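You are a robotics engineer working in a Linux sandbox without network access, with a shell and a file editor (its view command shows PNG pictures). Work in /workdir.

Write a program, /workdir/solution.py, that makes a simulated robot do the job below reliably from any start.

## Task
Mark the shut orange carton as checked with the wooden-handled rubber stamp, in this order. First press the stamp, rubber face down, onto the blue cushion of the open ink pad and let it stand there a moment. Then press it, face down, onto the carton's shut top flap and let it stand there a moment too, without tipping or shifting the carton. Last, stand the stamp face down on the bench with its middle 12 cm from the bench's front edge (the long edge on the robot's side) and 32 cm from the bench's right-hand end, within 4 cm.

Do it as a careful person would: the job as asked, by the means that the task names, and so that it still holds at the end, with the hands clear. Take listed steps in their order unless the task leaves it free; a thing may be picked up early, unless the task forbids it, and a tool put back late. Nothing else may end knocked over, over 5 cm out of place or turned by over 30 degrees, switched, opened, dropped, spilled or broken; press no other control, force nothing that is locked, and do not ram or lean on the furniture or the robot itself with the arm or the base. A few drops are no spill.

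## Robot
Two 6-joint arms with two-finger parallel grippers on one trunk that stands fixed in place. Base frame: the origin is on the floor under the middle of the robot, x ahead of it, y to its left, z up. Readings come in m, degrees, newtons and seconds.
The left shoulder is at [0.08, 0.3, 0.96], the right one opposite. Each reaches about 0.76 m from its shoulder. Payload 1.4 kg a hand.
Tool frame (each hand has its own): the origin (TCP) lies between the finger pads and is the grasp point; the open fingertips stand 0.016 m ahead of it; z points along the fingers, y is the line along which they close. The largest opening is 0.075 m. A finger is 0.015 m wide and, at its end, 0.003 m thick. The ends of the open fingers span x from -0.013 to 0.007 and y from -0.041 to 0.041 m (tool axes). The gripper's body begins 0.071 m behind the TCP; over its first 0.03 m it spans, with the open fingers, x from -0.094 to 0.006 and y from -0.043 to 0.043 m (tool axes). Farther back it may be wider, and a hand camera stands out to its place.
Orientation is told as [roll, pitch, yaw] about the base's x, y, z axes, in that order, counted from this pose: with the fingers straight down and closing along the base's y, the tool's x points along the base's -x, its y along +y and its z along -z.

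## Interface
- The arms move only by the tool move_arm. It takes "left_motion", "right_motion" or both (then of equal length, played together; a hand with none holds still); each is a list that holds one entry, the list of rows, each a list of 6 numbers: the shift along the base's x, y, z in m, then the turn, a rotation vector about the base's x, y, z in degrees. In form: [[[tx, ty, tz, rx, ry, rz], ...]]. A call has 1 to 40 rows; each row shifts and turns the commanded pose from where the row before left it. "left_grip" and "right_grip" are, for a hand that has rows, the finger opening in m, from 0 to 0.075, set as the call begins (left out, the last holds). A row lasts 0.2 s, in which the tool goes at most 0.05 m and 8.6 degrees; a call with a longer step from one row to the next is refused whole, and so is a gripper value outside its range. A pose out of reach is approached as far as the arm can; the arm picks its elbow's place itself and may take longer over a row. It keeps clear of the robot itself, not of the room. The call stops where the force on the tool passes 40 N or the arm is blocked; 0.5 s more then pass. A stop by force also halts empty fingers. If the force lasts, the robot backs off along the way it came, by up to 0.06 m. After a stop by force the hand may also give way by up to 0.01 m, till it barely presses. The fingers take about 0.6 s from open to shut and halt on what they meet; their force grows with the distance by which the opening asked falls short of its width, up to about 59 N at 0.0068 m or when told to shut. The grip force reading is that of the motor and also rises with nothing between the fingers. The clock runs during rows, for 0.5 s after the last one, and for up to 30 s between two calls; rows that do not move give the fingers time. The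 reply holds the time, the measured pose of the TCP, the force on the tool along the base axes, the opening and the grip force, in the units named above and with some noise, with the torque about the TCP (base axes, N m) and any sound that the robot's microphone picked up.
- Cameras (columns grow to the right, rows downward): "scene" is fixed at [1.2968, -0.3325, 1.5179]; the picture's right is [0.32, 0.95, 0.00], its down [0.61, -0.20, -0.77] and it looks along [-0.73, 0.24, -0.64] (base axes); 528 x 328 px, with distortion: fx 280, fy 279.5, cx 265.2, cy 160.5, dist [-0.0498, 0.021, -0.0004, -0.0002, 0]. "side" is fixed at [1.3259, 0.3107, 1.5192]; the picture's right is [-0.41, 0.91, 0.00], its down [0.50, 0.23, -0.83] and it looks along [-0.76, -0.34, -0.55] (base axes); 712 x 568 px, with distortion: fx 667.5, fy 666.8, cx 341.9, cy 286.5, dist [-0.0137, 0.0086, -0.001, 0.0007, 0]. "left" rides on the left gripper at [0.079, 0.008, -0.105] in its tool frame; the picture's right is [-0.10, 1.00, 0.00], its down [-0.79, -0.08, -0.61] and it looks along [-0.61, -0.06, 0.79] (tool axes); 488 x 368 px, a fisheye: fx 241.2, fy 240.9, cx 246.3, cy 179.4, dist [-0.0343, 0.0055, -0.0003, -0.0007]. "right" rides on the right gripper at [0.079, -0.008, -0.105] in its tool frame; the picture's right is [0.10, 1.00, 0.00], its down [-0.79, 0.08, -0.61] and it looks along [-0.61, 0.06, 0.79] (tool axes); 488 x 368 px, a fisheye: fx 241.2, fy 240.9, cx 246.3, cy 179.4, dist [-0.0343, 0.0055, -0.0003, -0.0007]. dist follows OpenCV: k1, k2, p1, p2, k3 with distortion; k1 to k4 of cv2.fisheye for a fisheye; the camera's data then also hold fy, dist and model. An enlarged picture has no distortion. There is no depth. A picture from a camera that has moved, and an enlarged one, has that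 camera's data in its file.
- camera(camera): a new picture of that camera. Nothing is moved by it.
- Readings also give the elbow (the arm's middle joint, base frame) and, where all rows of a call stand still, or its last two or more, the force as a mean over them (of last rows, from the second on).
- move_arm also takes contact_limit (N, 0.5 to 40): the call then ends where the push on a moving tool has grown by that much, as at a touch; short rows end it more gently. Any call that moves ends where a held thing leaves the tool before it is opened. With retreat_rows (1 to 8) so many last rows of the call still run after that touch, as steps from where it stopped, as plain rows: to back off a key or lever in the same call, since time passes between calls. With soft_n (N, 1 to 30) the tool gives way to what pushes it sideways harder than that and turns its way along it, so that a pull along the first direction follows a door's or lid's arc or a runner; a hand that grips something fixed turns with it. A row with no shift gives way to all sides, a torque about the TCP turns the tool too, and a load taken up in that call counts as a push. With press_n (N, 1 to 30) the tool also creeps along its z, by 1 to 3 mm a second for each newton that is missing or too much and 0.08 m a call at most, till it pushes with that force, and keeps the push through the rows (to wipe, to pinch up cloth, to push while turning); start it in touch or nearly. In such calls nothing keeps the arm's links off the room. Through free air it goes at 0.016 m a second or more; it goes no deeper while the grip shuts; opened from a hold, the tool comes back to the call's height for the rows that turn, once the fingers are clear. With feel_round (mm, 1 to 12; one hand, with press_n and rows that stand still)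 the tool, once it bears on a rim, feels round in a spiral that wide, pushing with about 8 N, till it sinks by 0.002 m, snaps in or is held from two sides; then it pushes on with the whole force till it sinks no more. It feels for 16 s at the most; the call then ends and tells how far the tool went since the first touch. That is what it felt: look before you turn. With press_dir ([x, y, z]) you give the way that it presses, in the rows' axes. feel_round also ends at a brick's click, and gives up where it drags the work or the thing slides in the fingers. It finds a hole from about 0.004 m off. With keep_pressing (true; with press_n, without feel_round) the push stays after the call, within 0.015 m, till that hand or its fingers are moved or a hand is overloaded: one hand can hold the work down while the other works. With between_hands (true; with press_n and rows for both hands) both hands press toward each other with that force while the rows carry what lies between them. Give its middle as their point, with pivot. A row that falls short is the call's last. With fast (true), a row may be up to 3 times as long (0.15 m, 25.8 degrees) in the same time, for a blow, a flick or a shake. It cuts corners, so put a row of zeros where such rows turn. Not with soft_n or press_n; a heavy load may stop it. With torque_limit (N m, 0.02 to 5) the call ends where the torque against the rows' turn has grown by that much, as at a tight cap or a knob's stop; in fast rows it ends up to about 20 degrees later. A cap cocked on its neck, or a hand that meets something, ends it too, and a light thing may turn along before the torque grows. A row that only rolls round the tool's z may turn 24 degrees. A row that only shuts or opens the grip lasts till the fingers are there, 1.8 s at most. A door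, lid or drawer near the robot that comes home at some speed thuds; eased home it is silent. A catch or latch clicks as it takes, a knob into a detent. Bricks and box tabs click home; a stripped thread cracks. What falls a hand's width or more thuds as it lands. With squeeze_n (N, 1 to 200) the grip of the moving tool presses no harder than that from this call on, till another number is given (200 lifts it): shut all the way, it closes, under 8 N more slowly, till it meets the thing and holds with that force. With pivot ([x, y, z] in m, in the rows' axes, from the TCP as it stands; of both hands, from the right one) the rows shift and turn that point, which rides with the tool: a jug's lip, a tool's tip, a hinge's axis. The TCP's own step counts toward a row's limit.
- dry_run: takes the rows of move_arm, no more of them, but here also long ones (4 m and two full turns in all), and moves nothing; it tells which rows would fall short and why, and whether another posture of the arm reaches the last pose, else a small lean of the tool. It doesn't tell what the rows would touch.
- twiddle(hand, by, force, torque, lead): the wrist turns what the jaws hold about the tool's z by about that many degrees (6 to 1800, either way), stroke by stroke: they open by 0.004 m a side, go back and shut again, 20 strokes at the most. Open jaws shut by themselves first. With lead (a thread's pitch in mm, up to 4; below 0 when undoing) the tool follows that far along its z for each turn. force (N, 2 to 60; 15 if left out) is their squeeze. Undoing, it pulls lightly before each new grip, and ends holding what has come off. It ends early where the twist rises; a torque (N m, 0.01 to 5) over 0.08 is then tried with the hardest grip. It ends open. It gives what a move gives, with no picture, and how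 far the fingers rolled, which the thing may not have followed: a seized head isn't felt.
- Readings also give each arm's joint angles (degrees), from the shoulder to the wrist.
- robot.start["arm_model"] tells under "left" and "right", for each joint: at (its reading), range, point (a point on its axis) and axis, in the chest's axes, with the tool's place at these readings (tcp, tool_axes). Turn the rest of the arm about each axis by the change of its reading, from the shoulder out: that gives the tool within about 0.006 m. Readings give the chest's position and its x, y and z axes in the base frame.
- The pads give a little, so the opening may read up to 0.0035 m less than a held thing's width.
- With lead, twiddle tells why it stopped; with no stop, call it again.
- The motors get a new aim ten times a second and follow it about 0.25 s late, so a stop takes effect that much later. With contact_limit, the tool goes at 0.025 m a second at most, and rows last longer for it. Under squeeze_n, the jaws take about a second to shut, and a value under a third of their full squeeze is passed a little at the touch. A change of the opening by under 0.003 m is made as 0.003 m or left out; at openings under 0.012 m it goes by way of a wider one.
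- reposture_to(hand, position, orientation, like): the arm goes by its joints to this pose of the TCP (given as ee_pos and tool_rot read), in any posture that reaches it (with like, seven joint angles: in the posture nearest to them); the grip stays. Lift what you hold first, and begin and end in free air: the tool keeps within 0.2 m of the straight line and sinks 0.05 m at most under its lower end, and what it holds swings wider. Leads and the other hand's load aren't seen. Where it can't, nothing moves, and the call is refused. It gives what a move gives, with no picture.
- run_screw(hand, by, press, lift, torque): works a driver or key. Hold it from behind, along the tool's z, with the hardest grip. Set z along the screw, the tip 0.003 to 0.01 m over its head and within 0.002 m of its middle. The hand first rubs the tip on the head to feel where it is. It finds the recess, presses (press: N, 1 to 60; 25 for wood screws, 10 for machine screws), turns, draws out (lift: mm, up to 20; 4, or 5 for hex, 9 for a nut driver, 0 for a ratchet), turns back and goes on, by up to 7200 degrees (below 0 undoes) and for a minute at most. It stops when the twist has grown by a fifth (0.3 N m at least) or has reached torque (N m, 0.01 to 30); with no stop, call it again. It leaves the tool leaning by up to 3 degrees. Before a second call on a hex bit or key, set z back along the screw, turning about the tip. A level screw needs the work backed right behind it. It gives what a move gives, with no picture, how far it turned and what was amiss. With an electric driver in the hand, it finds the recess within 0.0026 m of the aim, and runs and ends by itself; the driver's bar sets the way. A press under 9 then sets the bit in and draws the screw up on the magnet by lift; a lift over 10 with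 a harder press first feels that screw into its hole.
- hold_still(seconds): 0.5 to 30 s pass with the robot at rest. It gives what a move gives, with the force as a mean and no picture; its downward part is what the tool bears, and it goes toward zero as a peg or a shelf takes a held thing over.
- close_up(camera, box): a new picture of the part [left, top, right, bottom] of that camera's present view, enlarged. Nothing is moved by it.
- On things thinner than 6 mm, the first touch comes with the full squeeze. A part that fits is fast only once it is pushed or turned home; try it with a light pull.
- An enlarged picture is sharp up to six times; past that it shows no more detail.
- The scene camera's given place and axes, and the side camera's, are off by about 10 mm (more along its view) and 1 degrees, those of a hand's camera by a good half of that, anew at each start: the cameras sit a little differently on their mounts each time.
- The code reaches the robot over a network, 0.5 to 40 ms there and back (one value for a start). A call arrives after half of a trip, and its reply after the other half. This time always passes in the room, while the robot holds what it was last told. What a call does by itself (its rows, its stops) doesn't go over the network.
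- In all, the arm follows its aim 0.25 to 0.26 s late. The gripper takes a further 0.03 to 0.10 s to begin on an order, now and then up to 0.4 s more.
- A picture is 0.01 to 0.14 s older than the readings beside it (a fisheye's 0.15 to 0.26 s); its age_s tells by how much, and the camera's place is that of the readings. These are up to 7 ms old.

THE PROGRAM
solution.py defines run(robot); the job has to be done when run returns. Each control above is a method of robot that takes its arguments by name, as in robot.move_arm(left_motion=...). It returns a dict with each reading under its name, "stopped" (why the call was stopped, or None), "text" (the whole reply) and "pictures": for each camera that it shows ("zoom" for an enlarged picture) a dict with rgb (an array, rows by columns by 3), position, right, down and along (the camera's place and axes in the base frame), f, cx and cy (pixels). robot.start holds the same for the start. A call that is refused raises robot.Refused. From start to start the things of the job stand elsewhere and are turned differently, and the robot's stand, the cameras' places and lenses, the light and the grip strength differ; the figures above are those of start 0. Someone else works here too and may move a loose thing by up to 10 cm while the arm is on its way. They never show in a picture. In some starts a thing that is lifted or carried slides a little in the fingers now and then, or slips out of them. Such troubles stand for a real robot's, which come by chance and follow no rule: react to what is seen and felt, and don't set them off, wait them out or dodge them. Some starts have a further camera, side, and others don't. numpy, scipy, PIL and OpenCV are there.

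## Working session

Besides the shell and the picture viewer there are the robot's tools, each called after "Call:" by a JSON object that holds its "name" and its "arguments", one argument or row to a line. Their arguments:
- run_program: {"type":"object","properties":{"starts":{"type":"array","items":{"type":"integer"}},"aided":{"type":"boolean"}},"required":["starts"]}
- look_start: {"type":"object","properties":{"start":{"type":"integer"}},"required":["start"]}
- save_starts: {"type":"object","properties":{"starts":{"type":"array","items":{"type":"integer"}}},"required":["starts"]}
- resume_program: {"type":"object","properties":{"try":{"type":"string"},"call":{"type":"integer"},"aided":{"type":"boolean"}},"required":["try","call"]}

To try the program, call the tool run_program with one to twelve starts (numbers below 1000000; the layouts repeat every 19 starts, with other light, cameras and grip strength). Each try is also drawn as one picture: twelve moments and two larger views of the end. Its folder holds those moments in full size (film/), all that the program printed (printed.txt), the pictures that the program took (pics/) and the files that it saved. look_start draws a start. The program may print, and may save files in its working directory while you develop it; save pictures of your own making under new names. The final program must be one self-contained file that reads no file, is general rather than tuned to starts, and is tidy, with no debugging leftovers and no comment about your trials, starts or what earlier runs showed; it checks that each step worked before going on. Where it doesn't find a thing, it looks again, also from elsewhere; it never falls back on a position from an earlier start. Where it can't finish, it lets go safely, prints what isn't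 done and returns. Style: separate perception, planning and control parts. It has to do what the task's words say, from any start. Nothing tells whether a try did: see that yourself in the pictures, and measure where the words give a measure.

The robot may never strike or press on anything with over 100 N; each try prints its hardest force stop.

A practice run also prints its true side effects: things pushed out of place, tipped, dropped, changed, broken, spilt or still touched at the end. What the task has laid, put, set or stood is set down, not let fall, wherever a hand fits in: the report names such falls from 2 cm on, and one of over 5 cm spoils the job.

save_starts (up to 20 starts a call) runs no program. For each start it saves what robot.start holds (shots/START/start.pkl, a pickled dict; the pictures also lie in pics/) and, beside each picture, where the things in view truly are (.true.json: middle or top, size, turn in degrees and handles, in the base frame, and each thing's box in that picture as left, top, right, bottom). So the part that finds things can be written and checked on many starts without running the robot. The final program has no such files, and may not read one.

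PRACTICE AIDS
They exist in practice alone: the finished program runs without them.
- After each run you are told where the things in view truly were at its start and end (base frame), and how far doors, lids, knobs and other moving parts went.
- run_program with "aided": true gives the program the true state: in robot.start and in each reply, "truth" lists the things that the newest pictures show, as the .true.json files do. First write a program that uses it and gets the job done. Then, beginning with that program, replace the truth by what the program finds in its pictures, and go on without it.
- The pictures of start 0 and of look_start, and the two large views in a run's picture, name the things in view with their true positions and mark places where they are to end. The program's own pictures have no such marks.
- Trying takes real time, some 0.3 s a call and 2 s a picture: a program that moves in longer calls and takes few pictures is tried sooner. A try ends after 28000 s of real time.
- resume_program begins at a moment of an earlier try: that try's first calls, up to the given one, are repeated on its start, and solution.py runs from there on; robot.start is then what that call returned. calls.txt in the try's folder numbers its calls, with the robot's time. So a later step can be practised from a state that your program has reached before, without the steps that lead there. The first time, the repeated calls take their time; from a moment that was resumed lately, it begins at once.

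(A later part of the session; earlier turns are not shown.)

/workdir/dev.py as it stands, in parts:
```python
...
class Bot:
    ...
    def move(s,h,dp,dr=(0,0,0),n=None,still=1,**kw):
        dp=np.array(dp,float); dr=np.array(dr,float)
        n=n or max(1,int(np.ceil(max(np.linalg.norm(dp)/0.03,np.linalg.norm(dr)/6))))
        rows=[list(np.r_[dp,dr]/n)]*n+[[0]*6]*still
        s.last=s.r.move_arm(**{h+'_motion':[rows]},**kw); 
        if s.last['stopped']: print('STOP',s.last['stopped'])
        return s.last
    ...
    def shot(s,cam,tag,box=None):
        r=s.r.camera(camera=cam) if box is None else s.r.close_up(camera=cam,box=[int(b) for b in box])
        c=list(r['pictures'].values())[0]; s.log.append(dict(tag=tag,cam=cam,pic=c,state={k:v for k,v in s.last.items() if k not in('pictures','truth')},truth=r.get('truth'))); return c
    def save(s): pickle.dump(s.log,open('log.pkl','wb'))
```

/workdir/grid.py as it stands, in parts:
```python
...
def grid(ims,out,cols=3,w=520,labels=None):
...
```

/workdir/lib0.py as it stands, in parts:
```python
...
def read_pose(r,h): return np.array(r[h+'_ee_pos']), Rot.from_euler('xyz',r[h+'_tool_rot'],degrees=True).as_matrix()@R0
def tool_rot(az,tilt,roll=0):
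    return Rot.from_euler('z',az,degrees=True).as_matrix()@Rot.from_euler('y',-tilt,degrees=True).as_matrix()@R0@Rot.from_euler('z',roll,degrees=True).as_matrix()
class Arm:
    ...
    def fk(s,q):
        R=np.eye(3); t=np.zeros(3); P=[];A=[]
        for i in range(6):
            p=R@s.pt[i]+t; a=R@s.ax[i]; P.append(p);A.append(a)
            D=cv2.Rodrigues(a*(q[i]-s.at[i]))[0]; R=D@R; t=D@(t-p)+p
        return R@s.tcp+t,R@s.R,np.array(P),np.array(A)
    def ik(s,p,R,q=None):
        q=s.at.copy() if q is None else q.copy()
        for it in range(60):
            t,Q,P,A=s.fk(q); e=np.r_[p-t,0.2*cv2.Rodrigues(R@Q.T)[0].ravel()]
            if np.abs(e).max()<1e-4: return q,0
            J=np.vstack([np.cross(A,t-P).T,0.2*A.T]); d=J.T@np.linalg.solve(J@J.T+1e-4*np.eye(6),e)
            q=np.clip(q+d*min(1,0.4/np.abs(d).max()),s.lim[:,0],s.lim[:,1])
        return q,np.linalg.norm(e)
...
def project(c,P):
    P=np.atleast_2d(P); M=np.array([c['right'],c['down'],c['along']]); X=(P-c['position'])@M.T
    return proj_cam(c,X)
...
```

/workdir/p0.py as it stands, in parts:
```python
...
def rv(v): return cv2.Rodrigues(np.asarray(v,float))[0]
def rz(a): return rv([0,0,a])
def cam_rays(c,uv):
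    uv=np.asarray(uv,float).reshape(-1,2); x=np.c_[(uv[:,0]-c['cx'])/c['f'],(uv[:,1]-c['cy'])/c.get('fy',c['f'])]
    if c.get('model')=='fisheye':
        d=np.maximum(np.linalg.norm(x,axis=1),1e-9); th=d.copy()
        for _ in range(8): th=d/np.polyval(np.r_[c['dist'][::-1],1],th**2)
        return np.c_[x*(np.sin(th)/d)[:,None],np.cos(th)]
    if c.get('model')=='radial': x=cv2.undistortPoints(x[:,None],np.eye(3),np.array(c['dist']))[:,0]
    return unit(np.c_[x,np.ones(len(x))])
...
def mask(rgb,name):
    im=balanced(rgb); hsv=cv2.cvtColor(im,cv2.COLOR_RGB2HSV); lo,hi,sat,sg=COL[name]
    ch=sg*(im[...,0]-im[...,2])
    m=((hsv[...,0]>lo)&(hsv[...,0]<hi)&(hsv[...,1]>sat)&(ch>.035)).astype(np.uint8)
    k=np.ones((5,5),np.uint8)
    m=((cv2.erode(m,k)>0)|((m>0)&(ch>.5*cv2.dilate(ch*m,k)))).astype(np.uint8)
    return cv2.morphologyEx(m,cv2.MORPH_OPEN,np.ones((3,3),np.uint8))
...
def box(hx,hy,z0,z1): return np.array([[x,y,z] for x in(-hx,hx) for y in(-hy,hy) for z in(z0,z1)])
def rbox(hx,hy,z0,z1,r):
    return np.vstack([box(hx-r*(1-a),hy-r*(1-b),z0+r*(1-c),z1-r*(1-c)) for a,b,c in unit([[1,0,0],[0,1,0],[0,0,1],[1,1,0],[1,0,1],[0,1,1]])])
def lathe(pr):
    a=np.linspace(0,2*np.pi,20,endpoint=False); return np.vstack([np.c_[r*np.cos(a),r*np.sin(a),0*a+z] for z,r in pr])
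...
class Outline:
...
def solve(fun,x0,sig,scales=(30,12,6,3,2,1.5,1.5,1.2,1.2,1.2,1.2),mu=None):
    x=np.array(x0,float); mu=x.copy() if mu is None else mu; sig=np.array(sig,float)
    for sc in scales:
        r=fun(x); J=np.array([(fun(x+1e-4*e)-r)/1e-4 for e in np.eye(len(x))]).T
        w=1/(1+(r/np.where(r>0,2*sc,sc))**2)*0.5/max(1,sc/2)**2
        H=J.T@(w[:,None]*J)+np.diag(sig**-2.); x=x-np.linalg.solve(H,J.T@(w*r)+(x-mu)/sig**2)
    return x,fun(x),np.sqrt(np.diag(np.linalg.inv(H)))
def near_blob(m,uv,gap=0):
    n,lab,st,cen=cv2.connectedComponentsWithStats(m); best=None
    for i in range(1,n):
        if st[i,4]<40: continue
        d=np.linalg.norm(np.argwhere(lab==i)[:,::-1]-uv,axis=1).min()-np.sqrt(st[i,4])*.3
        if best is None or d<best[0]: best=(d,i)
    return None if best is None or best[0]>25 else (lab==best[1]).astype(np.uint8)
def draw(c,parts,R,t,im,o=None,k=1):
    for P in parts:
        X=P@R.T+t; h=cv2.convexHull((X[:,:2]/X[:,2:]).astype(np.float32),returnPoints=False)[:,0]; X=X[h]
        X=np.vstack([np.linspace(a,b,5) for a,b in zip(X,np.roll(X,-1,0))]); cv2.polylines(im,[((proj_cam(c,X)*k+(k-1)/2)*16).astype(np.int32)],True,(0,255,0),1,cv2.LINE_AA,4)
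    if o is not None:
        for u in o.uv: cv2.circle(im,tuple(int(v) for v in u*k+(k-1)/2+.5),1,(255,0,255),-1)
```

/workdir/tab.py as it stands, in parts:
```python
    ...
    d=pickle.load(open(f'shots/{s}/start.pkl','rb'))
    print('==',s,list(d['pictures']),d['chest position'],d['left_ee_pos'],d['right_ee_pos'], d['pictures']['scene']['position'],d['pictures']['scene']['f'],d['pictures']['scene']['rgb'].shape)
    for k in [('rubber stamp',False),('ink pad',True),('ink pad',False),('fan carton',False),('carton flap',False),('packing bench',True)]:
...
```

View /workdir/v/a.png

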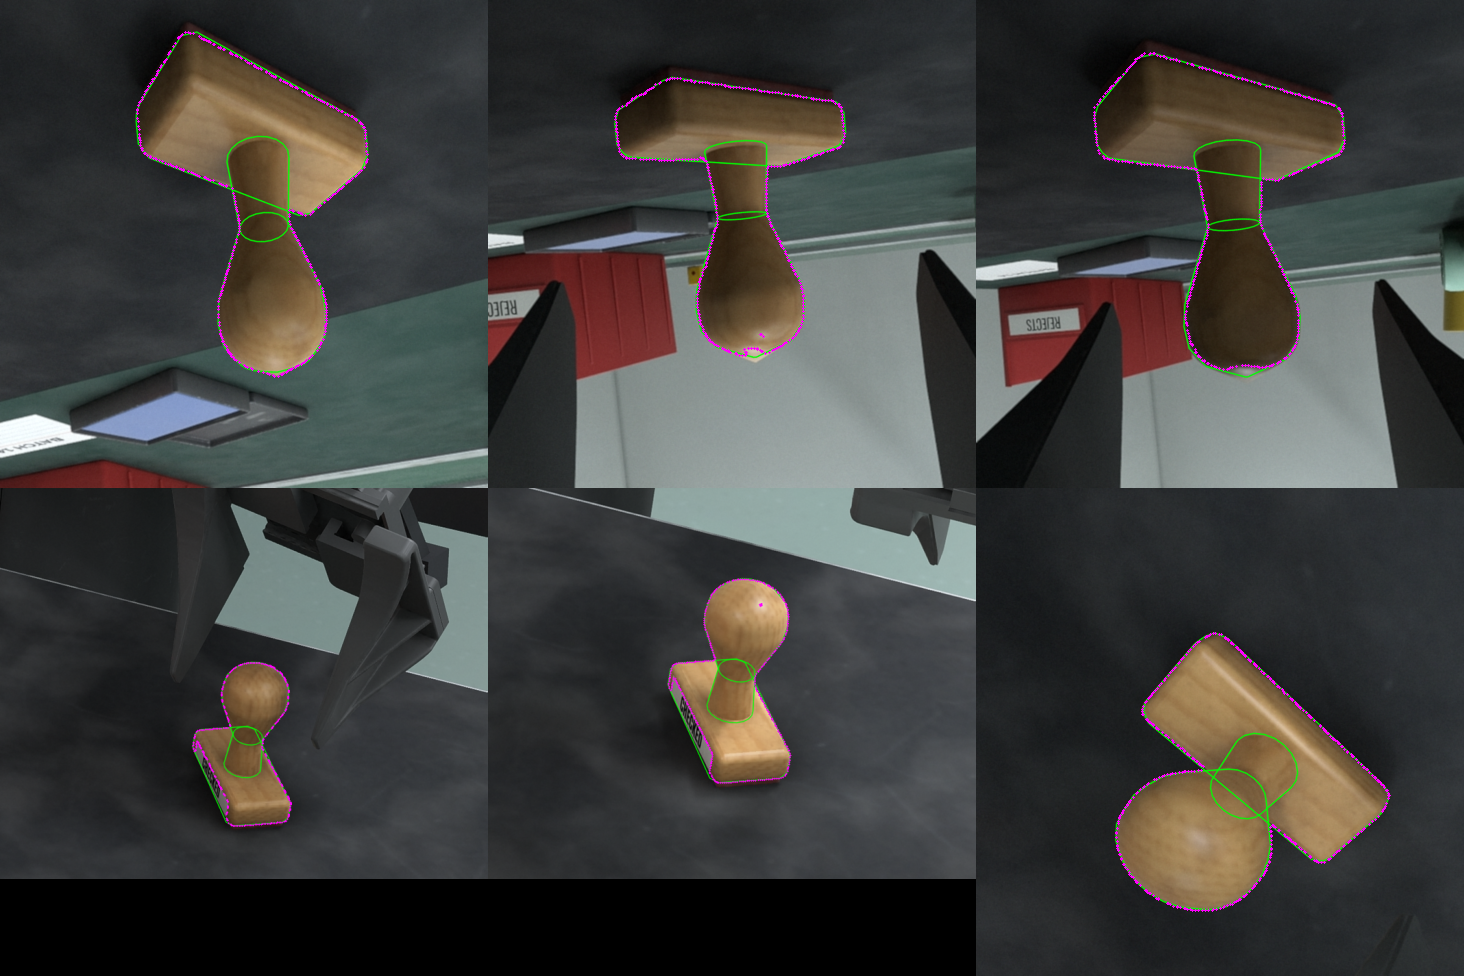

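```bash
cd /workdir; cat >> p0.py <<'E'
STAMP=[rbox(.031,.016,.005,.019,.0035),lathe([(.018,.0089),(.038,.007)]),lathe([(.039,.007),(.050,.012),(.057,.015),(.063,.0158),(.069,.0148),(.074,.011),(.0785,.0005)])]
CARTON=[box(.034,.032,0,.19)]; CUSH=[box(.048,.029,.0135,.014)]
def tips(c):
    g=cv2.GaussianBlur(c['rgb'].astype(np.float32).mean(2),(0,0),1); m=(g<0.5*(np.median(g)+np.percentile(g,3))).astype(np.uint8)
    n,lab,st,cen=cv2.connectedComponentsWithStats(m); k=[i for i in range(1,n) if st[i,1]+st[i,3]==m.shape[0] and st[i,4]>1500]
    out=[]
    for i in sorted(k,key=lambda i:cen[i,0]):
        p=np.argwhere(lab==i)[:,::-1]; t=p[p[:,1]<=p[:,1].min()+4]; out.append([t[:,0].mean(),p[:,1].min()])
    return np.array(out)
MOUNT={'left':np.array([.079,.008,-.105]),'right':np.array([.079,-.008,-.105])}
def mount(e):
    c=e['pic']; p,R=read_pose(e['state'],e['cam']); M=np.array([c['right'],c['down'],c['along']]); d=cam_rays(c,tips(c))@M@R
    T=np.array([[-.003,-.0388,.016],[-.003,.0388,.016]]); A=[np.eye(3)-np.outer(x,x) for x in d]
    o=np.linalg.solve(sum(A),sum(a@t for a,t in zip(A,T))); return o,R.T@(c['position']-p),[np.linalg.norm(a@(t-o)) for a,t in zip(A,T)]
E
cat > err.py <<'E'
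from p0 import *; from grid import grid
np.set_printoptions(precision=1,suppress=True,linewidth=160)
ims=[];lab=[]
for s in (1,2,4,5,6,11):
    L=pickle.load(open(f'runs/005_start{s}/log.pkl','rb')); off={}
    for e in L:
        if e['tag']=='tipsz':
            o,g,res=mount(e); off[e['cam']]=o-g; print(s,e['cam'],'mount',1000*o,'given',1000*g,'res',np.array(res)*1000)
    for e in L:
        if e['cam']=='scene' or e['tag'] not in('corner1','survey','survey0','survey1','carton60','pad60','stamp55','stamp35'): continue
        c=e['pic']; p,R=read_pose(e['state'],e['cam']); M=np.array([c['right'],c['down'],c['along']]); T=e['T']; pos=c['position']+R@off[e['cam']]
        obs=[]
        for name,key,parts,h in(('stamp',('rubber stamp',False),STAMP,.03),('carton',('fan carton',False),CARTON,.17),('pad',('ink pad',True),CUSH,.014)):
            P=np.array(T[key].get('centre',T[key].get('top'))); P[2]=.76; u=project(c,P+[0,0,h])[0]
            m=mask(c['rgb'],name); b=near_blob(m,u)
            if b is None: continue
            obs.append((name,Outline(c,b,name!='stamp'),parts,rz(np.radians(T[key]['yaw'])),P))
        if not obs: continue
        def pose(x,Q,P): D=rv(x[:3]); Mt=M@D.T; return Mt@Q,Mt@(P-(p+x[3:]+D@(pos-p)))
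        x,r,sd=solve(lambda x:np.concatenate([o.res(parts,*pose(x,Q,P)) for _,o,parts,Q,P in obs]),np.zeros(6),[.06]*3+[.008]*3)
        print(f"   {e['cam']:5s} {e['tag']:9s}",''.join(o[0][0] for o in obs).ljust(3),'rot(tool)',R.T@x[:3]*57.3,'tcp',x[3:]*1000,'sd',sd[:3].max().round(3)*57.3//.1/10,(sd[3:].max()*1000).round(1),'in',(abs(r)<1.5).mean().round(2))
        im=c['rgb'][:,:,::-1].copy()
        for _,o,parts,Q,P in obs: draw(c,parts,*pose(x,Q,P),im)
        ims.append(im); lab.append(f"{s} {e['tag']}")
grid(ims[8:20],'v/a.png',4,400,lab[8:20])
E
python3 err.py
```

```text
1 right mount [ 56.1  -4.3 -97.2] given [  79.3   -7.5 -104.3] res [0.1 0.1]
1 left mount [ 65.7   5.7 -99.7] given [  80.1    9.3 -104.3] res [0.1 0.1]
   right corner1   sc  rot(tool) [0.2 1.1 0.4] tcp [-9.5 -4.9 -3.8] sd 0.4 2.3 in 0.93
   right survey    scp rot(tool) [0.7 1.5 1.3] tcp [-14.1  -9.2  -4.4] sd 0.2 1.3 in 0.96
   left  survey0   scp rot(tool) [-0.2 -2.9 -3.7] tcp [-12.3  -3.4   3.4] sd 0.2 1.9 in 0.97
   left  survey1   scp rot(tool) [ 0.4 -2.9 -3.5] tcp [-14.1  -4.2   3.9] sd 0.3 2.5 in 0.98
   left  carton60  c   rot(tool) [ 0.9 -2.7 -2.9] tcp [-16.9  -1.   -0. ] sd 1.2 2.7 in 0.99
   left  pad60     cp  rot(tool) [ 3.4 -2.6 -2.1] tcp [-9.   0.7  1.7] sd 0.4 1.0 in 1.0
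   left  stamp55   scp rot(tool) [ 0.9 -2.7 -2.9] tcp [-13.2  -1.8   8.1] sd 0.1 0.7 in 0.92
   left  stamp35   scp rot(tool) [ 0.4 -2.8 -3.3] tcp [-13.4  -0.1   8. ] sd 0.1 0.6 in 0.96
2 right mount [ 72.4 -10.7 -96.5] given [  79.2   -8.4 -104.8] res [0.1 0.1]
2 left mount [ 63.1  10.9 -95.7] given [  79.7    6.9 -103.6] res [0.2 0.2]
   right corner1   scp rot(tool) [-0.3 -4.7 -1.4] tcp [-8.9 -1.1  0.8] sd 0.2 1.4 in 0.95
   right survey    scp rot(tool) [ 0.5 -4.6 -2. ] tcp [-8.2 -1.4  3.2] sd 0.1 1.1 in 0.95
   left  survey0   scp rot(tool) [-2.4  1.9  0.1] tcp [-10.8   5.2   4.1] sd 0.1 1.8 in 0.89
   left  survey1   scp rot(tool) [-2.4  2.   0.6] tcp [-9.1  5.6 -2.4] sd 0.2 2.2 in 0.98
   left  carton60  c   rot(tool) [-1.8  3.1  0.7] tcp [  0.3  10.8 -18. ] sd 1.2 2.6 in 0.79
   left  pad60     cp  rot(tool) [0.3 1.5 1.1] tcp [  3.7   6.1 -20.9] sd 0.1 0.7 in 1.0
   left  stamp55   scp rot(tool) [-1.8  1.9  0.8] tcp [ -5.4   4.  -10.5] sd 0.1 0.5 in 0.98
   left  stamp35   scp rot(tool) [-2.1  1.7  0.7] tcp [-8.7  5.4 -5.6] sd 0.1 0.5 in 0.99
4 right mount [  71.3  -11.9 -104. ] given [  78.8   -7.9 -104. ] res [0.3 0.3]
4 left mount [ 65.6  11.1 -96.6] given [  79.6    8.6 -103.3] res [0.2 0.2]
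   right corner1   sc  rot(tool) [ 2.1  1.6 -0.4] tcp [-3.  -2.2  5.4] sd 0.5 3.0 in 0.96
   right survey    scp rot(tool) [ 2.   1.3 -0.2] tcp [-6.7 -5.9  1.1] sd 0.1 1.0 in 0.9
   left  survey0   scp rot(tool) [-0.8 -1.6 -2.5] tcp [-12.9  -0.1   6.6] sd 0.2 1.5 in 0.99
   left  survey1   cp  rot(tool) [-0.8 -0.8 -1.3] tcp [-7.6 -6.6  7.2] sd 0.5 3.8 in 0.97
   left  carton60  c   rot(tool) [ 0.3 -0.7 -1.5] tcp [-12.4   3.   -3.7] sd 1.2 2.6 in 0.91
   left  pad60     p   rot(tool) [-0.8 -0.9 -1.2] tcp [-6.3 -6.7 -6.2] sd 0.4 1.6 in 1.0
   left  stamp55   cp  rot(tool) [ 0.5 -1.6 -1.2] tcp [-7.6  1.5  8.8] sd 0.5 4.6 in 0.98
   left  stamp35   cp  rot(tool) [ 0.6 -1.7 -1.3] tcp [-7.1  2.   8. ] sd 0.5 4.6 in 0.99
5 right mount [  64.7  -10.4 -107.9] given [  79.4   -8.2 -104.5] res [0.1 0.1]
5 left mount [  78.9    4.  -105.7] given [  79.5    7.2 -103.5] res [0.1 0.1]
   right corner1   sc  rot(tool) [-1.  -3.3  2.2] tcp [-5.3 -2.  -3.5] sd 0.4 2.2 in 0.95
   right survey    sc  rot(tool) [-0.1 -3.   2.4] tcp [-10.9  -3.6   2.1] sd 0.5 1.7 in 0.97
   left  survey0   scp rot(tool) [0.5 0.2 3.7] tcp [-8.2  2.9  3.6] sd 0.2 1.9 in 0.87
   left  survey1   scp rot(tool) [0.4 0.2 4. ] tcp [-9.8  4.8 -1. ] sd 0.2 1.5 in 0.99
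   left  carton60  c   rot(tool) [0.2 1.6 4.2] tcp [-2.8  7.2 -9.2] sd 1.3 2.4 in 0.78
   left  pad60     cp  rot(tool) [0.7 0.8 5.5] tcp [ -2.7   2.1 -12.1] sd 0.3 1.1 in 0.98
   left  stamp55   scp rot(tool) [0.9 0.9 4.7] tcp [-3.7  3.7 -5.4] sd 0.1 0.5 in 0.93
   left  stamp35   scp rot(tool) [0.6 0.4 4.5] tcp [-6.5  4.8 -2.8] sd 0.1 0.5 in 0.98
6 right mount [  66.    -6.6 -102.2] given [  79.    -7.1 -104.9] res [0. 0.]
6 left mount [  81.5    8.9 -107.2] given [  80.7    8.1 -105.5] res [0.3 0.3]
   right corner1   sc  rot(tool) [ 0.2  2.2 -0.2] tcp [-6.8 -2.8 -0.2] sd 0.5 3.3 in 0.73
   right survey    scp rot(tool) [0.3 2.2 0.6] tcp [-11.5  -8.   -4.4] sd 0.2 1.4 in 0.92
   left  survey0   scp rot(tool) [ 1.8  3.  -5.1] tcp [-12.    4.    1.1] sd 0.2 1.7 in 0.82
   left  survey1   scp rot(tool) [ 1.   3.4 -4.5] tcp [-12.5   6.2  -4.1] sd 0.2 1.7 in 0.94
   left  carton60  cp  rot(tool) [-0.1  3.5 -3.6] tcp [ -5.5  12.4 -22.1] sd 0.5 1.6 in 0.95
   left  pad60     p   rot(tool) [ 0.3  3.8 -3.8] tcp [  1.5   2.1 -22.2] sd 0.8 1.9 in 1.0
   left  stamp55   scp rot(tool) [ 1.2  3.8 -3.6] tcp [ -6.3   5.  -13.6] sd 0.1 0.6 in 0.96
   left  stamp35   scp rot(tool) [ 1.3  3.7 -3.9] tcp [-10.3   3.8  -6.7] sd 0.1 0.6 in 0.96
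11 right mount [  66.8   -6.8 -103.6] given [  79.4   -8.3 -104.4] res [0.1 0.1]
11 left mount [  84.1    8.1 -107.5] given [  79.7    6.6 -103.2] res [0.1 0.1]
   right corner1   scp rot(tool) [ 0.8 -1.1 -2.2] tcp [-11.7  -2.9  -4.1] sd 0.2 1.9 in 0.85
   right survey    scp rot(tool) [ 1.5 -0.8 -1.8] tcp [-11.   -3.5  -3.5] sd 0.1 1.4 in 0.86
   left  survey0   scp rot(tool) [ 0.9  2.6 -0.3] tcp [-7.7  2.5  6.7] sd 0.2 2.7 in 0.73
   left  survey1   scp rot(tool) [ 1.   2.6 -0.1] tcp [-8.5  5.8 -4.9] sd 0.2 2.0 in 0.97
   left  carton60  c   rot(tool) [0.2 3.5 0.1] tcp [ -1.9  12.9 -20.2] sd 1.3 2.4 in 0.96
   left  pad60     cp  rot(tool) [3.  2.9 1.1] tcp [  0.8   7.6 -21.1] sd 0.2 0.7 in 0.89
   left  stamp55   scp rot(tool) [1.2 3.4 0.3] tcp [ -3.1  10.3 -14. ] sd 0.1 0.5 in 0.78
   left  stamp35   sp  rot(tool) [ 0.8  2.9 -0.6] tcp [-7.7 12.  -9.1] sd 0.3 0.7 in 0.81
```

```bash
cd /workdir; cat > solution.py <<'E'
import sys,io,contextlib; sys.path.insert(0,'/workdir')
from dev import *
def run(robot):
    b=Bot(robot); rng=np.random.default_rng(0); log=[]; h='left'
    C=[np.array(robot.start['left_ee_pos']),b.pose(h)[1]]
    def rec(tag):
        r=robot.hold_still(seconds=1.0)
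        log.append(dict(tag=tag,p=C[0].copy(),R=C[1].copy(),s={k:v for k,v in b.last.items() if k not in('pictures','truth')},h={k:v for k,v in r.items() if k not in('pictures','truth')}))
    def cmd(p,R,tag,**k):
        b.move(h,np.array(p)-C[0],np.degrees(Rot.from_matrix(R@C[1].T).as_rotvec()),**k); C[0]=np.array(p,float);C[1]=R; rec(tag)
    for i in range(10):
        cmd(np.array([.48,.25,.97])+rng.uniform(-.03,.03,3),tool_rot(rng.uniform(-15,0),rng.uniform(35,50),rng.uniform(-6,6)),'init')
    b.last=robot.reposture_to(hand=h,position=[.5,.25,.97],orientation=[0,-45,-8]); print(b.last['text'][:420]); C[0]=np.array([.5,.25,.97]);C[1]=tool_rot(-8,45); rec('rep')
    for i in range(12):
        cmd(np.array([.48,.25,.97])+rng.uniform(-.03,.03,3),tool_rot(rng.uniform(-15,0),rng.uniform(35,50),rng.uniform(-6,6)),'free')
    for i in range(10):
        cmd(np.array([.68,.2,.93])+rng.uniform(-.02,.02,3),tool_rot(rng.uniform(-12,-6),rng.uniform(60,66),rng.uniform(-6,6)),'far')
    cmd([.47,.33,.92],tool_rot(4,30),'free',left_grip=0.0)
    for z in (.82,.80,.79,.78,.77,.76,.75,.74,.73,.75,.77,.80,.9): cmd([.47,.33,z],tool_rot(4,30),'press')
    pickle.dump((log,{k:v for k,v in robot.start.items() if k!='pictures'}),open('log.pkl','wb'))
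E
cat > idk.py <<'E'
from lib0 import *; import sys
np.set_printoptions(precision=2,suppress=True,linewidth=170)
for d in sys.argv[1:]:
    log,start=pickle.load(open(d+'/log.pkl','rb')); a=Arm(start,'left'); E=[];TT=[];tags=[];DQ=[];prev=a.at
    for e in log:
        q=np.radians(np.array(e['h']['left_joint angles'])[[0,1,3,4,5,6]]); qc,_=a.ik(e['p'],e['R'],q); t,Q,P,A=a.fk(q)
        tau=np.cross(A,t-P)@e['h']['left_mean force']+A@e['h']['left_moment']
        E.append(np.degrees(q-qc)); TT.append(tau); tags.append(e['tag']); DQ.append(np.sign(q-prev)); prev=q
        if '-v' in sys.argv[0] or (e['tag'] in('press','rep') and d==sys.argv[1]): print(e['tag'],e['p'][2],np.array(e['h']['left_ee_pos'])*1000,E[-1],tau,e['h']['left_mean force'])
    E,TT,tags,DQ=map(np.array,(E,TT,tags,DQ)); print(d,'fk err',1000*(t-e['h']['left_ee_pos']))
    for tg in('init','free','far'):
        k=tags==tg; o=[np.linalg.lstsq(np.c_[np.ones(k.sum()),-DQ[k,j]],E[k,j],rcond=None) for j in range(6)]
        print(' ',tg,'bias',np.array([x[0][0] for x in o]),'band',np.array([x[0][1] for x in o]),'rms',np.array([np.sqrt(x[1].sum()/k.sum()) for x in o]))
    k=(tags!='init'); print('  K',np.array([np.polyfit(np.radians(E[k,j]),TT[k,j],1) for j in range(6)]).T.round(2).tolist())
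E
```

```text
(no output)
```

Call:
{"name": "run_program", "arguments": {
  "starts": [8,11,14],
  "aided": true
}}

```text
start 8: the program ran to its end; ended at 127 s after 94 calls; force stops 0; side effects: none; picture: runs/007_start8/film.png
truly, at the start (base frame, m): rubber stamp middle [0.42, 0.024, 0.799], turned 30.0 degrees; ink pad top [0.576, 0.123, 0.774], turned 178.0 degrees; carton flap middle [0.447, -0.21, 0.95], turned to -0.0 degrees (shut 0.0, open 150.0); packing bench top [0.61, -0.05, 0.76], turned -90.0 degrees; fan carton middle [0.45, -0.21, 0.855], turned -90.0 degrees; trim strip middle [0.615, 0.365, 0.801], turned 0.0 degrees; trim strip middle [0.615, 0.19, 0.801], turned 0.0 degrees; finished hand fan middle [0.626, 0.365, 0.783], turned 0.0 degrees; finished hand fan middle [0.626, 0.19, 0.783], turned 0.0 degrees; ink pad middle [0.575, 0.087, 0.768], turned 178.0 degrees; fan impeller middle [0.715, 0.358, 0.788], turned to 0.0 degrees (shut 0.0, open 360.0); fan head middle [0.714, 0.365, 0.788], turned to 0.0 degrees (shut 0.0, open 80.0); batch card middle [0.62, -0.22, 0.76], turned -90.0 degrees; fan head middle [0.714, 0.19, 0.788], turned to 0.0 degrees (shut 0.0, open 80.0); fan impeller middle [0.715, 0.183, 0.788], turned to 0.0 degrees (shut 0.0, open 360.0); battery cell middle [0.755, 0.295, 0.792], turned -90.0 degrees
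truly, at the end (base frame, m): rubber stamp middle [0.42, 0.024, 0.799], turned 30.0 degrees; ink pad top [0.576, 0.123, 0.774], turned 178.0 degrees; carton flap middle [0.447, -0.21, 0.95], turned to -0.0 degrees (shut 0.0, open 150.0); packing bench top [0.61, -0.05, 0.76], turned -90.0 degrees; fan carton middle [0.45, -0.21, 0.855], turned -90.0 degrees; trim strip middle [0.615, 0.365, 0.801], turned 0.0 degrees; finished hand fan middle [0.626, 0.365, 0.783], turned 0.0 degrees; trim strip middle [0.615, 0.19, 0.801], turned 0.0 degrees; finished hand fan middle [0.626, 0.19, 0.783], turned 0.0 degrees; fan head middle [0.714, 0.365, 0.788], turned to 0.0 degrees (shut 0.0, open 80.0); fan impeller middle [0.715, 0.358, 0.788], turned to 0.0 degrees (shut 0.0, open 360.0); ink pad middle [0.575, 0.087, 0.768], turned 178.0 degrees; fan head middle [0.714, 0.19, 0.788], turned to 0.0 degrees (shut 0.0, open 80.0); fan impeller middle [0.715, 0.183, 0.788], turned to 0.0 degrees (shut 0.0, open 360.0); battery cell middle [0.755, 0.295, 0.792], turned -90.0 degrees; handle shell middle [0.765, 0.375, 0.766], turned -86.0 degrees
truly, parts that move: carton flap turns from 0 (shut) to 150 (open) degrees: -0 at the start, -0 to -0 on the way, -0 at the end; fan impeller turns from 0 (shut) to 360 (open) degrees: 0 at the start, 0 to 0 on the way, 0 at the end; fan head turns from 0 (shut) to 80 (open) degrees: 0 at the start, 0 to 0 on the way, 0 at the end; fan head turns from 0 (shut) to 80 (open) degrees: 0 at the start, 0 to 0 on the way, 0 at the end; fan impeller turns from 0 (shut) to 360 (open) degrees: 0 at the start, 0 to 0 on the way, 0 at the end
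time_s: 29.4
left_ee_pos: [0.5002, 0.2492, 0.9748]
left_tool_rot: [0.2, -45.6, -8.0]
left_force: [2.0, -1.4, 2.6]
left_moment: [0.0, 0.1, 0.1]
left_gripper_width: 0.0751
left_gripper_force: 0.0
left_joint angles: [6.3, 7.6, 0.0, 107.0, 19.9, 89.0, -1.2]
left_elbow: [0.1139, 0.2939, 1.2221]
right_ee_pos: [0.3066, -0.2998, 0.8844]
right_tool_rot: [-0.3, -0.4, 0.6]
right_force: [0.1, 0.1, 0.4]
right_moment: [0.02, 0.04,

start 11: the program ran to its end; ended at 127 s after 94 calls; force stops 0; side effects: none; picture: runs/007_start11/film.png
truly, at the start (base frame, m): rubber stamp middle [0.523, -0.013, 0.799], turned -71.0 degrees; ink pad top [0.71, -0.063, 0.774], turned -26.0 degrees; carton flap middle [0.547, -0.21, 0.95], turned to -0.0 degrees (shut 0.0, open 150.0); packing bench top [0.71, -0.05, 0.76], turned -90.0 degrees; fan carton middle [0.55, -0.21, 0.855], turned -90.0 degrees; trim strip middle [0.715, 0.365, 0.801], turned 0.0 degrees; trim strip middle [0.715, 0.19, 0.801], turned 0.0 degrees; finished hand fan middle [0.726, 0.365, 0.783], turned 0.0 degrees; batch card middle [0.72, -0.22, 0.76], turned -90.0 degrees; finished hand fan middle [0.726, 0.19, 0.783], turned 0.0 degrees; ink pad middle [0.726, -0.03, 0.768], turned -26.0 degrees; fan impeller middle [0.815, 0.358, 0.788], turned to 0.0 degrees (shut 0.0, open 360.0); fan head middle [0.814, 0.365, 0.788], turned to 0.0 degrees (shut 0.0, open 80.0); fan head middle [0.814, 0.19, 0.788], turned to 0.0 degrees (shut 0.0, open 80.0)
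truly, at the end (base frame, m): rubber stamp middle [0.523, -0.013, 0.799], turned -71.0 degrees; ink pad top [0.71, -0.063, 0.774], turned -26.0 degrees; carton flap middle [0.547, -0.21, 0.95], turned to -0.0 degrees (shut 0.0, open 150.0); packing bench top [0.71, -0.05, 0.76], turned -90.0 degrees; fan carton middle [0.55, -0.21, 0.855], turned -90.0 degrees; trim strip middle [0.715, 0.365, 0.801], turned 0.0 degrees; finished hand fan middle [0.726, 0.365, 0.783], turned 0.0 degrees; trim strip middle [0.715, 0.19, 0.801], turned 0.0 degrees; finished hand fan middle [0.726, 0.19, 0.783], turned 0.0 degrees; batch card middle [0.72, -0.22, 0.76], turned -90.0 degrees; fan head middle [0.814, 0.365, 0.788], turned to 0.0 degrees (shut 0.0, open 80.0); fan impeller middle [0.815, 0.358, 0.788], turned to 0.0 degrees (shut 0.0, open 360.0); fan head middle [0.814, 0.19, 0.788], turned to 0.0 degrees (shut 0.0, open 80.0); battery cell middle [0.855, 0.295, 0.792], turned -90.0 degrees; handle shell middle [0.865, 0.375, 0.766], turned -86.0 degrees; handle shell middle [0.767, 0.6, 0.766], turned -68.0 degrees
truly, parts that move: carton flap turns from 0 (shut) to 150 (open) degrees: -0 at the start, -0 to -0 on the way, -0 at the end; fan impeller turns from 0 (shut) to 360 (open) degrees: 0 at the start, 0 to 0 on the way, 0 at the end; fan head turns from 0 (shut) to 80 (open) degrees: 0 at the start, 0 to 0 on the way, 0 at the end; fan head turns from 0 (shut) to 80 (open) degrees: 0 at the start, 0 to 0 on the way, 0 at the end
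time_s: 29.5
left_ee_pos: [0.4997, 0.2495, 0.976]
left_tool_rot: [0.2, -45.6, -7.8]
left_force: [-2.6, -0.6, 0.6]
left_moment: [0.01, 0.06, 0.07]
left_gripper_width: 0.0751
left_gripper_force: 0.1
left_joint angles: [6.4, 7.4, 0.0, 106.9, 20.1, 89.2, -1.0]
left_elbow: [0.1131, 0.2942, 1.222]
right_ee_pos: [0.3967, -0.3016, 0.8846]
right_tool_rot: [0.2, 0.0, 0.0]
right_force: [-0.2, 0.1, -0.5]
right_moment: [-0.04, -0

start 14: the program ran to its end; ended at 128 s after 94 calls; force stops 0; side effects: none; picture: runs/007_start14/film.png
truly, at the start (base frame, m): rubber stamp middle [0.465, 0.075, 0.799], turned -113.0 degrees; ink pad top [0.665, 0.006, 0.774], turned -57.0 degrees; carton flap middle [0.497, -0.16, 0.95], turned to -0.0 degrees (shut 0.0, open 150.0); packing bench top [0.66, 0.0, 0.76], turned -90.0 degrees; fan carton middle [0.5, -0.16, 0.855], turned -90.0 degrees; trim strip middle [0.665, 0.24, 0.801], turned 0.0 degrees; trim strip middle [0.665, 0.415, 0.801], turned 0.0 degrees; finished hand fan middle [0.676, 0.24, 0.783], turned 0.0 degrees; finished hand fan middle [0.676, 0.415, 0.783], turned 0.0 degrees; batch card middle [0.67, -0.17, 0.76], turned -90.0 degrees; fan head middle [0.764, 0.24, 0.788], turned to 0.0 degrees (shut 0.0, open 80.0); fan impeller middle [0.765, 0.233, 0.788], turned to 0.0 degrees (shut 0.0, open 360.0); fan impeller middle [0.765, 0.408, 0.788], turned to 0.0 degrees (shut 0.0, open 360.0); fan head middle [0.764, 0.415, 0.788], turned to 0.0 degrees (shut 0.0, open 80.0); ink pad middle [0.695, 0.026, 0.768], turned -57.0 degrees; battery cell middle [0.805, 0.345, 0.792], turned -90.0 degrees
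truly, at the end (base frame, m): rubber stamp middle [0.465, 0.075, 0.799], turned -113.0 degrees; ink pad top [0.665, 0.006, 0.774], turned -57.0 degrees; carton flap middle [0.497, -0.16, 0.95], turned to -0.0 degrees (shut 0.0, open 150.0); packing bench top [0.66, 0.0, 0.76], turned -90.0 degrees; fan carton middle [0.5, -0.16, 0.855], turned -90.0 degrees; trim strip middle [0.665, 0.415, 0.801], turned 0.0 degrees; trim strip middle [0.665, 0.24, 0.801], turned 0.0 degrees; finished hand fan middle [0.676, 0.415, 0.783], turned 0.0 degrees; finished hand fan middle [0.676, 0.24, 0.783], turned 0.0 degrees; fan impeller middle [0.765, 0.408, 0.788], turned to 0.0 degrees (shut 0.0, open 360.0); fan head middle [0.764, 0.415, 0.788], turned to 0.0 degrees (shut 0.0, open 80.0); batch card middle [0.67, -0.17, 0.76], turned -90.0 degrees; fan head middle [0.764, 0.24, 0.788], turned to 0.0 degrees (shut 0.0, open 80.0); fan impeller middle [0.765, 0.233, 0.788], turned to 0.0 degrees (shut 0.0, open 360.0); battery cell middle [0.805, 0.345, 0.792], turned -90.0 degrees; battery cell middle [0.832, 0.338, 0.792], turned -90.0 degrees
truly, parts that move: carton flap turns from 0 (shut) to 150 (open) degrees: -0 at the start, -0 to -0 on the way, -0 at the end; fan head turns from 0 (shut) to 80 (open) degrees: 0 at the start, 0 to 0 on the way, 0 at the end; fan impeller turns from 0 (shut) to 360 (open) degrees: 0 at the start, 0 to 0 on the way, 0 at the end; fan impeller turns from 0 (shut) to 360 (open) degrees: 0 at the start, 0 to 0 on the way, 0 at the end; fan head turns from 0 (shut) to 80 (open) degrees: 0 at the start, 0 to 0 on the way, 0 at the end; fan head turns from 0 (shut) to 80 (open) degrees: 0 at the start, 0 to 0 on the way, 0 at the end
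time_s: 29.7
left_ee_pos: [0.5005, 0.2491, 0.9754]
left_tool_rot: [0.3, -45.5, -7.8]
left_force: [-1.7, 0.2, 0.9]
left_moment: [-0.01, 0.04, 0.05]
left_gripper_width: 0.075
left_gripper_force: 0.0
left_joint angles: [6.5, 7.6, 0.0, 106.7, 20.2, 89.4, -0.9]
left_elbow: [0.1151, 0.2941, 1.222]
right_ee_pos: [0.3972, -0.3028, 0.8844]
right_tool_rot: [-0.3, -0.1, 0.0]
right_force: [-0.1, -0.7, -0.3]
right_moment: [-0.01,
```

```bash
cd /workdir; head -12 runs/006_start8/printed.txt; python3 idk.py runs/006_start*
```

```text
head: cannot open 'runs/006_start8/printed.txt' for reading: No such file or directory
Traceback (most recent call last):
  File "/workdir/idk.py", line 4, in <module>
    log,start=pickle.load(open(d+'/log.pkl','rb')); a=Arm(start,'left'); E=[];TT=[];tags=[];DQ=[];prev=a.at
                          ~~~~^^^^^^^^^^^^^^^^^^^
FileNotFoundError: [Errno 2] No such file or directory: 'runs/006_start*/log.pkl'
```

```bash
cd /workdir; python3 idk.py runs/007_start*
```

```text
rep 0.97 [499.8 249.8 975.1] [ 0.18 -0.55 -0.21  0.36  0.54  0.33] [ 0.23 -0.51 -0.05  0.2  -0.1   0.04] [-1.61, -0.34, 1.31]
press 0.82 [473.  329.4 825.7] [ 0.   -0.65 -0.31  0.16 -0.09  0.17] [ 0.04 -0.7  -0.58 -0.17  0.   -0.02] [0.29, -0.04, 1.8]
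press 0.8 [472.2 329.7 805.4] [ 0.   -0.66 -0.13  0.19 -0.09  0.17] [ 0.12 -0.71 -0.49 -0.11 -0.07  0.05] [0.08, -0.33, 1.96]
press 0.79 [472.1 329.8 794.2] [ 0.   -0.56 -0.11  0.07 -0.09  0.17] [ 0.01 -0.71 -0.58 -0.17  0.01  0.02] [0.4, -0.06, 1.81]
press 0.78 [472.8 329.5 784.7] [ 0.   -0.62 -0.2   0.23 -0.09  0.17] [ 0.09 -0.6  -0.22  0.01 -0.05 -0.  ] [-0.59, -0.21, 1.88]
press 0.77 [473.5 329.3 780.3] [ 0.1  -1.46 -0.4   1.06 -0.09  0.17] [-0.08 -2.4  -1.18 -0.18  0.05 -0.02] [-1.32, 0.11, 6.97]
press 0.76 [473.6 330.  779.3] [ 0.   -2.94 -0.61  2.75 -0.09  0.17] [ 0.13 -4.41 -1.64  0.   -0.05  0.02] [-4.17, -0.65, 13.62]
press 0.75 [473.5 330.  778.5] [ 0.   -4.57 -0.74  4.42 -0.09  0.17] [ 0.07 -6.31 -1.79  0.37 -0.    0.05] [-7.86, -0.87, 20.41]
press 0.74 [473.7 330.  777.4] [-0.1  -6.16 -0.88  6.14 -0.09  0.17] [ 0.17 -8.18 -1.6   0.93 -0.07  0.02] [-12.59, -1.34, 27.6]
press 0.73 [472.2 330.  773.2] [ 0.   -7.39 -0.92  7.92 -0.09  0.17] [ 0.02 -9.76 -1.85  1.06 -0.01  0.03] [-15.13, -1.21, 32.89]
press 0.75 [473.5 330.1 778.4] [-0.1  -4.57 -0.74  4.42 -0.19  0.17] [ 0.04 -6.07 -1.59  0.47 -0.01  0.04] [-7.98, -0.78, 19.94]
press 0.77 [473.7 329.7 780.6] [ 0.   -1.46 -0.3   0.86 -0.19  0.17] [ 0.07 -1.74 -0.51  0.06 -0.04  0.  ] [-2.19, -0.31, 5.46]
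press 0.8 [466.4 328.9 793.3] [ 0.    0.85  0.26 -0.21 -0.2   0.17] [ 0.1   0.93  0.64  0.19 -0.05 -0.01] [0.0, -0.17, -2.4]
press 0.9 [467.5 328.3 893.5] [ 0.1   0.44  0.83 -0.57 -0.2   0.17] [-0.08  0.81  0.58  0.08  0.02 -0.  ] [0.25, 0.22, -2.2]
runs/007_start11 fk err [-0.29  0.07 -0.3 ]
  init bias [ 0.12 -0.14  0.29 -0.05  0.19  0.13] band [0.1  0.59 0.48 0.46 0.29 0.35] rms [0.07 0.24 0.27 0.17 0.11 0.08]
  free bias [ 0.03 -0.03  0.21 -0.13  0.09  0.05] band [0.2  0.47 0.39 0.39 0.33 0.39] rms [0.15 0.19 0.21 0.15 0.19 0.21]
  far bias [-0.01  0.    0.57 -0.32  0.03  0.01] band [0.15 1.03 0.52 0.48 0.24 0.32] rms [0.08 0.3  0.34 0.39 0.15 0.1 ]
  K [[40.85, 70.94, 90.24, 4.45, -2.45, 5.78], [0.02, 0.01, -0.34, 0.07, -0.01, -0.0]]
runs/007_start14 fk err [0.11 0.35 0.5 ]
  init bias [ 0.01  0.1  -0.06  0.12  0.07 -0.01] band [0.27 0.53 0.48 0.42 0.36 0.27] rms [0.08 0.11 0.18 0.23 0.17 0.12]
  free bias [-0.05 -0.05  0.    0.11 -0.01 -0.01] band [0.16 0.48 0.45 0.48 0.36 0.21] rms [0.17 0.25 0.18 0.17 0.2  0.18]
  far bias [-0.06  0.15  0.05 -0.12 -0.07 -0.03] band [0.21 0.83 0.29 0.39 0.27 0.18] rms [0.1  0.2  0.27 0.28 0.25 0.12]
  K [[42.86, 72.98, 119.85, 5.44, -0.39, 6.0], [0.05, -0.03, -0.1, 0.05, -0.01, 0.01]]
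runs/007_start8 fk err [0.03 0.02 0.07]
  init bias [-0.11 -0.    0.17 -0.13 -0.18 -0.06] band [0.21 0.52 0.5  0.42 0.36 0.36] rms [0.09 0.13 0.22 0.28 0.11 0.12]
  free bias [-0.04 -0.05  0.06 -0.02 -0.06 -0.07] band [0.18 0.39 0.47 0.39 0.28 0.31] rms [0.12 0.22 0.22 0.23 0.2  0.18]
  far bias [-0.04  0.12  0.14 -0.11 -0.12  0.06] band [0.24 0.79 0.24 0.55 0.33 0.33] rms [0.05 0.19 0.2  0.34 0.16 0.17]
  K [[55.29, 74.48, 105.75, 5.43, -4.51, 7.47], [0.07, -0.05, 0.08, 0.1, -0.03, 0.01]]
```

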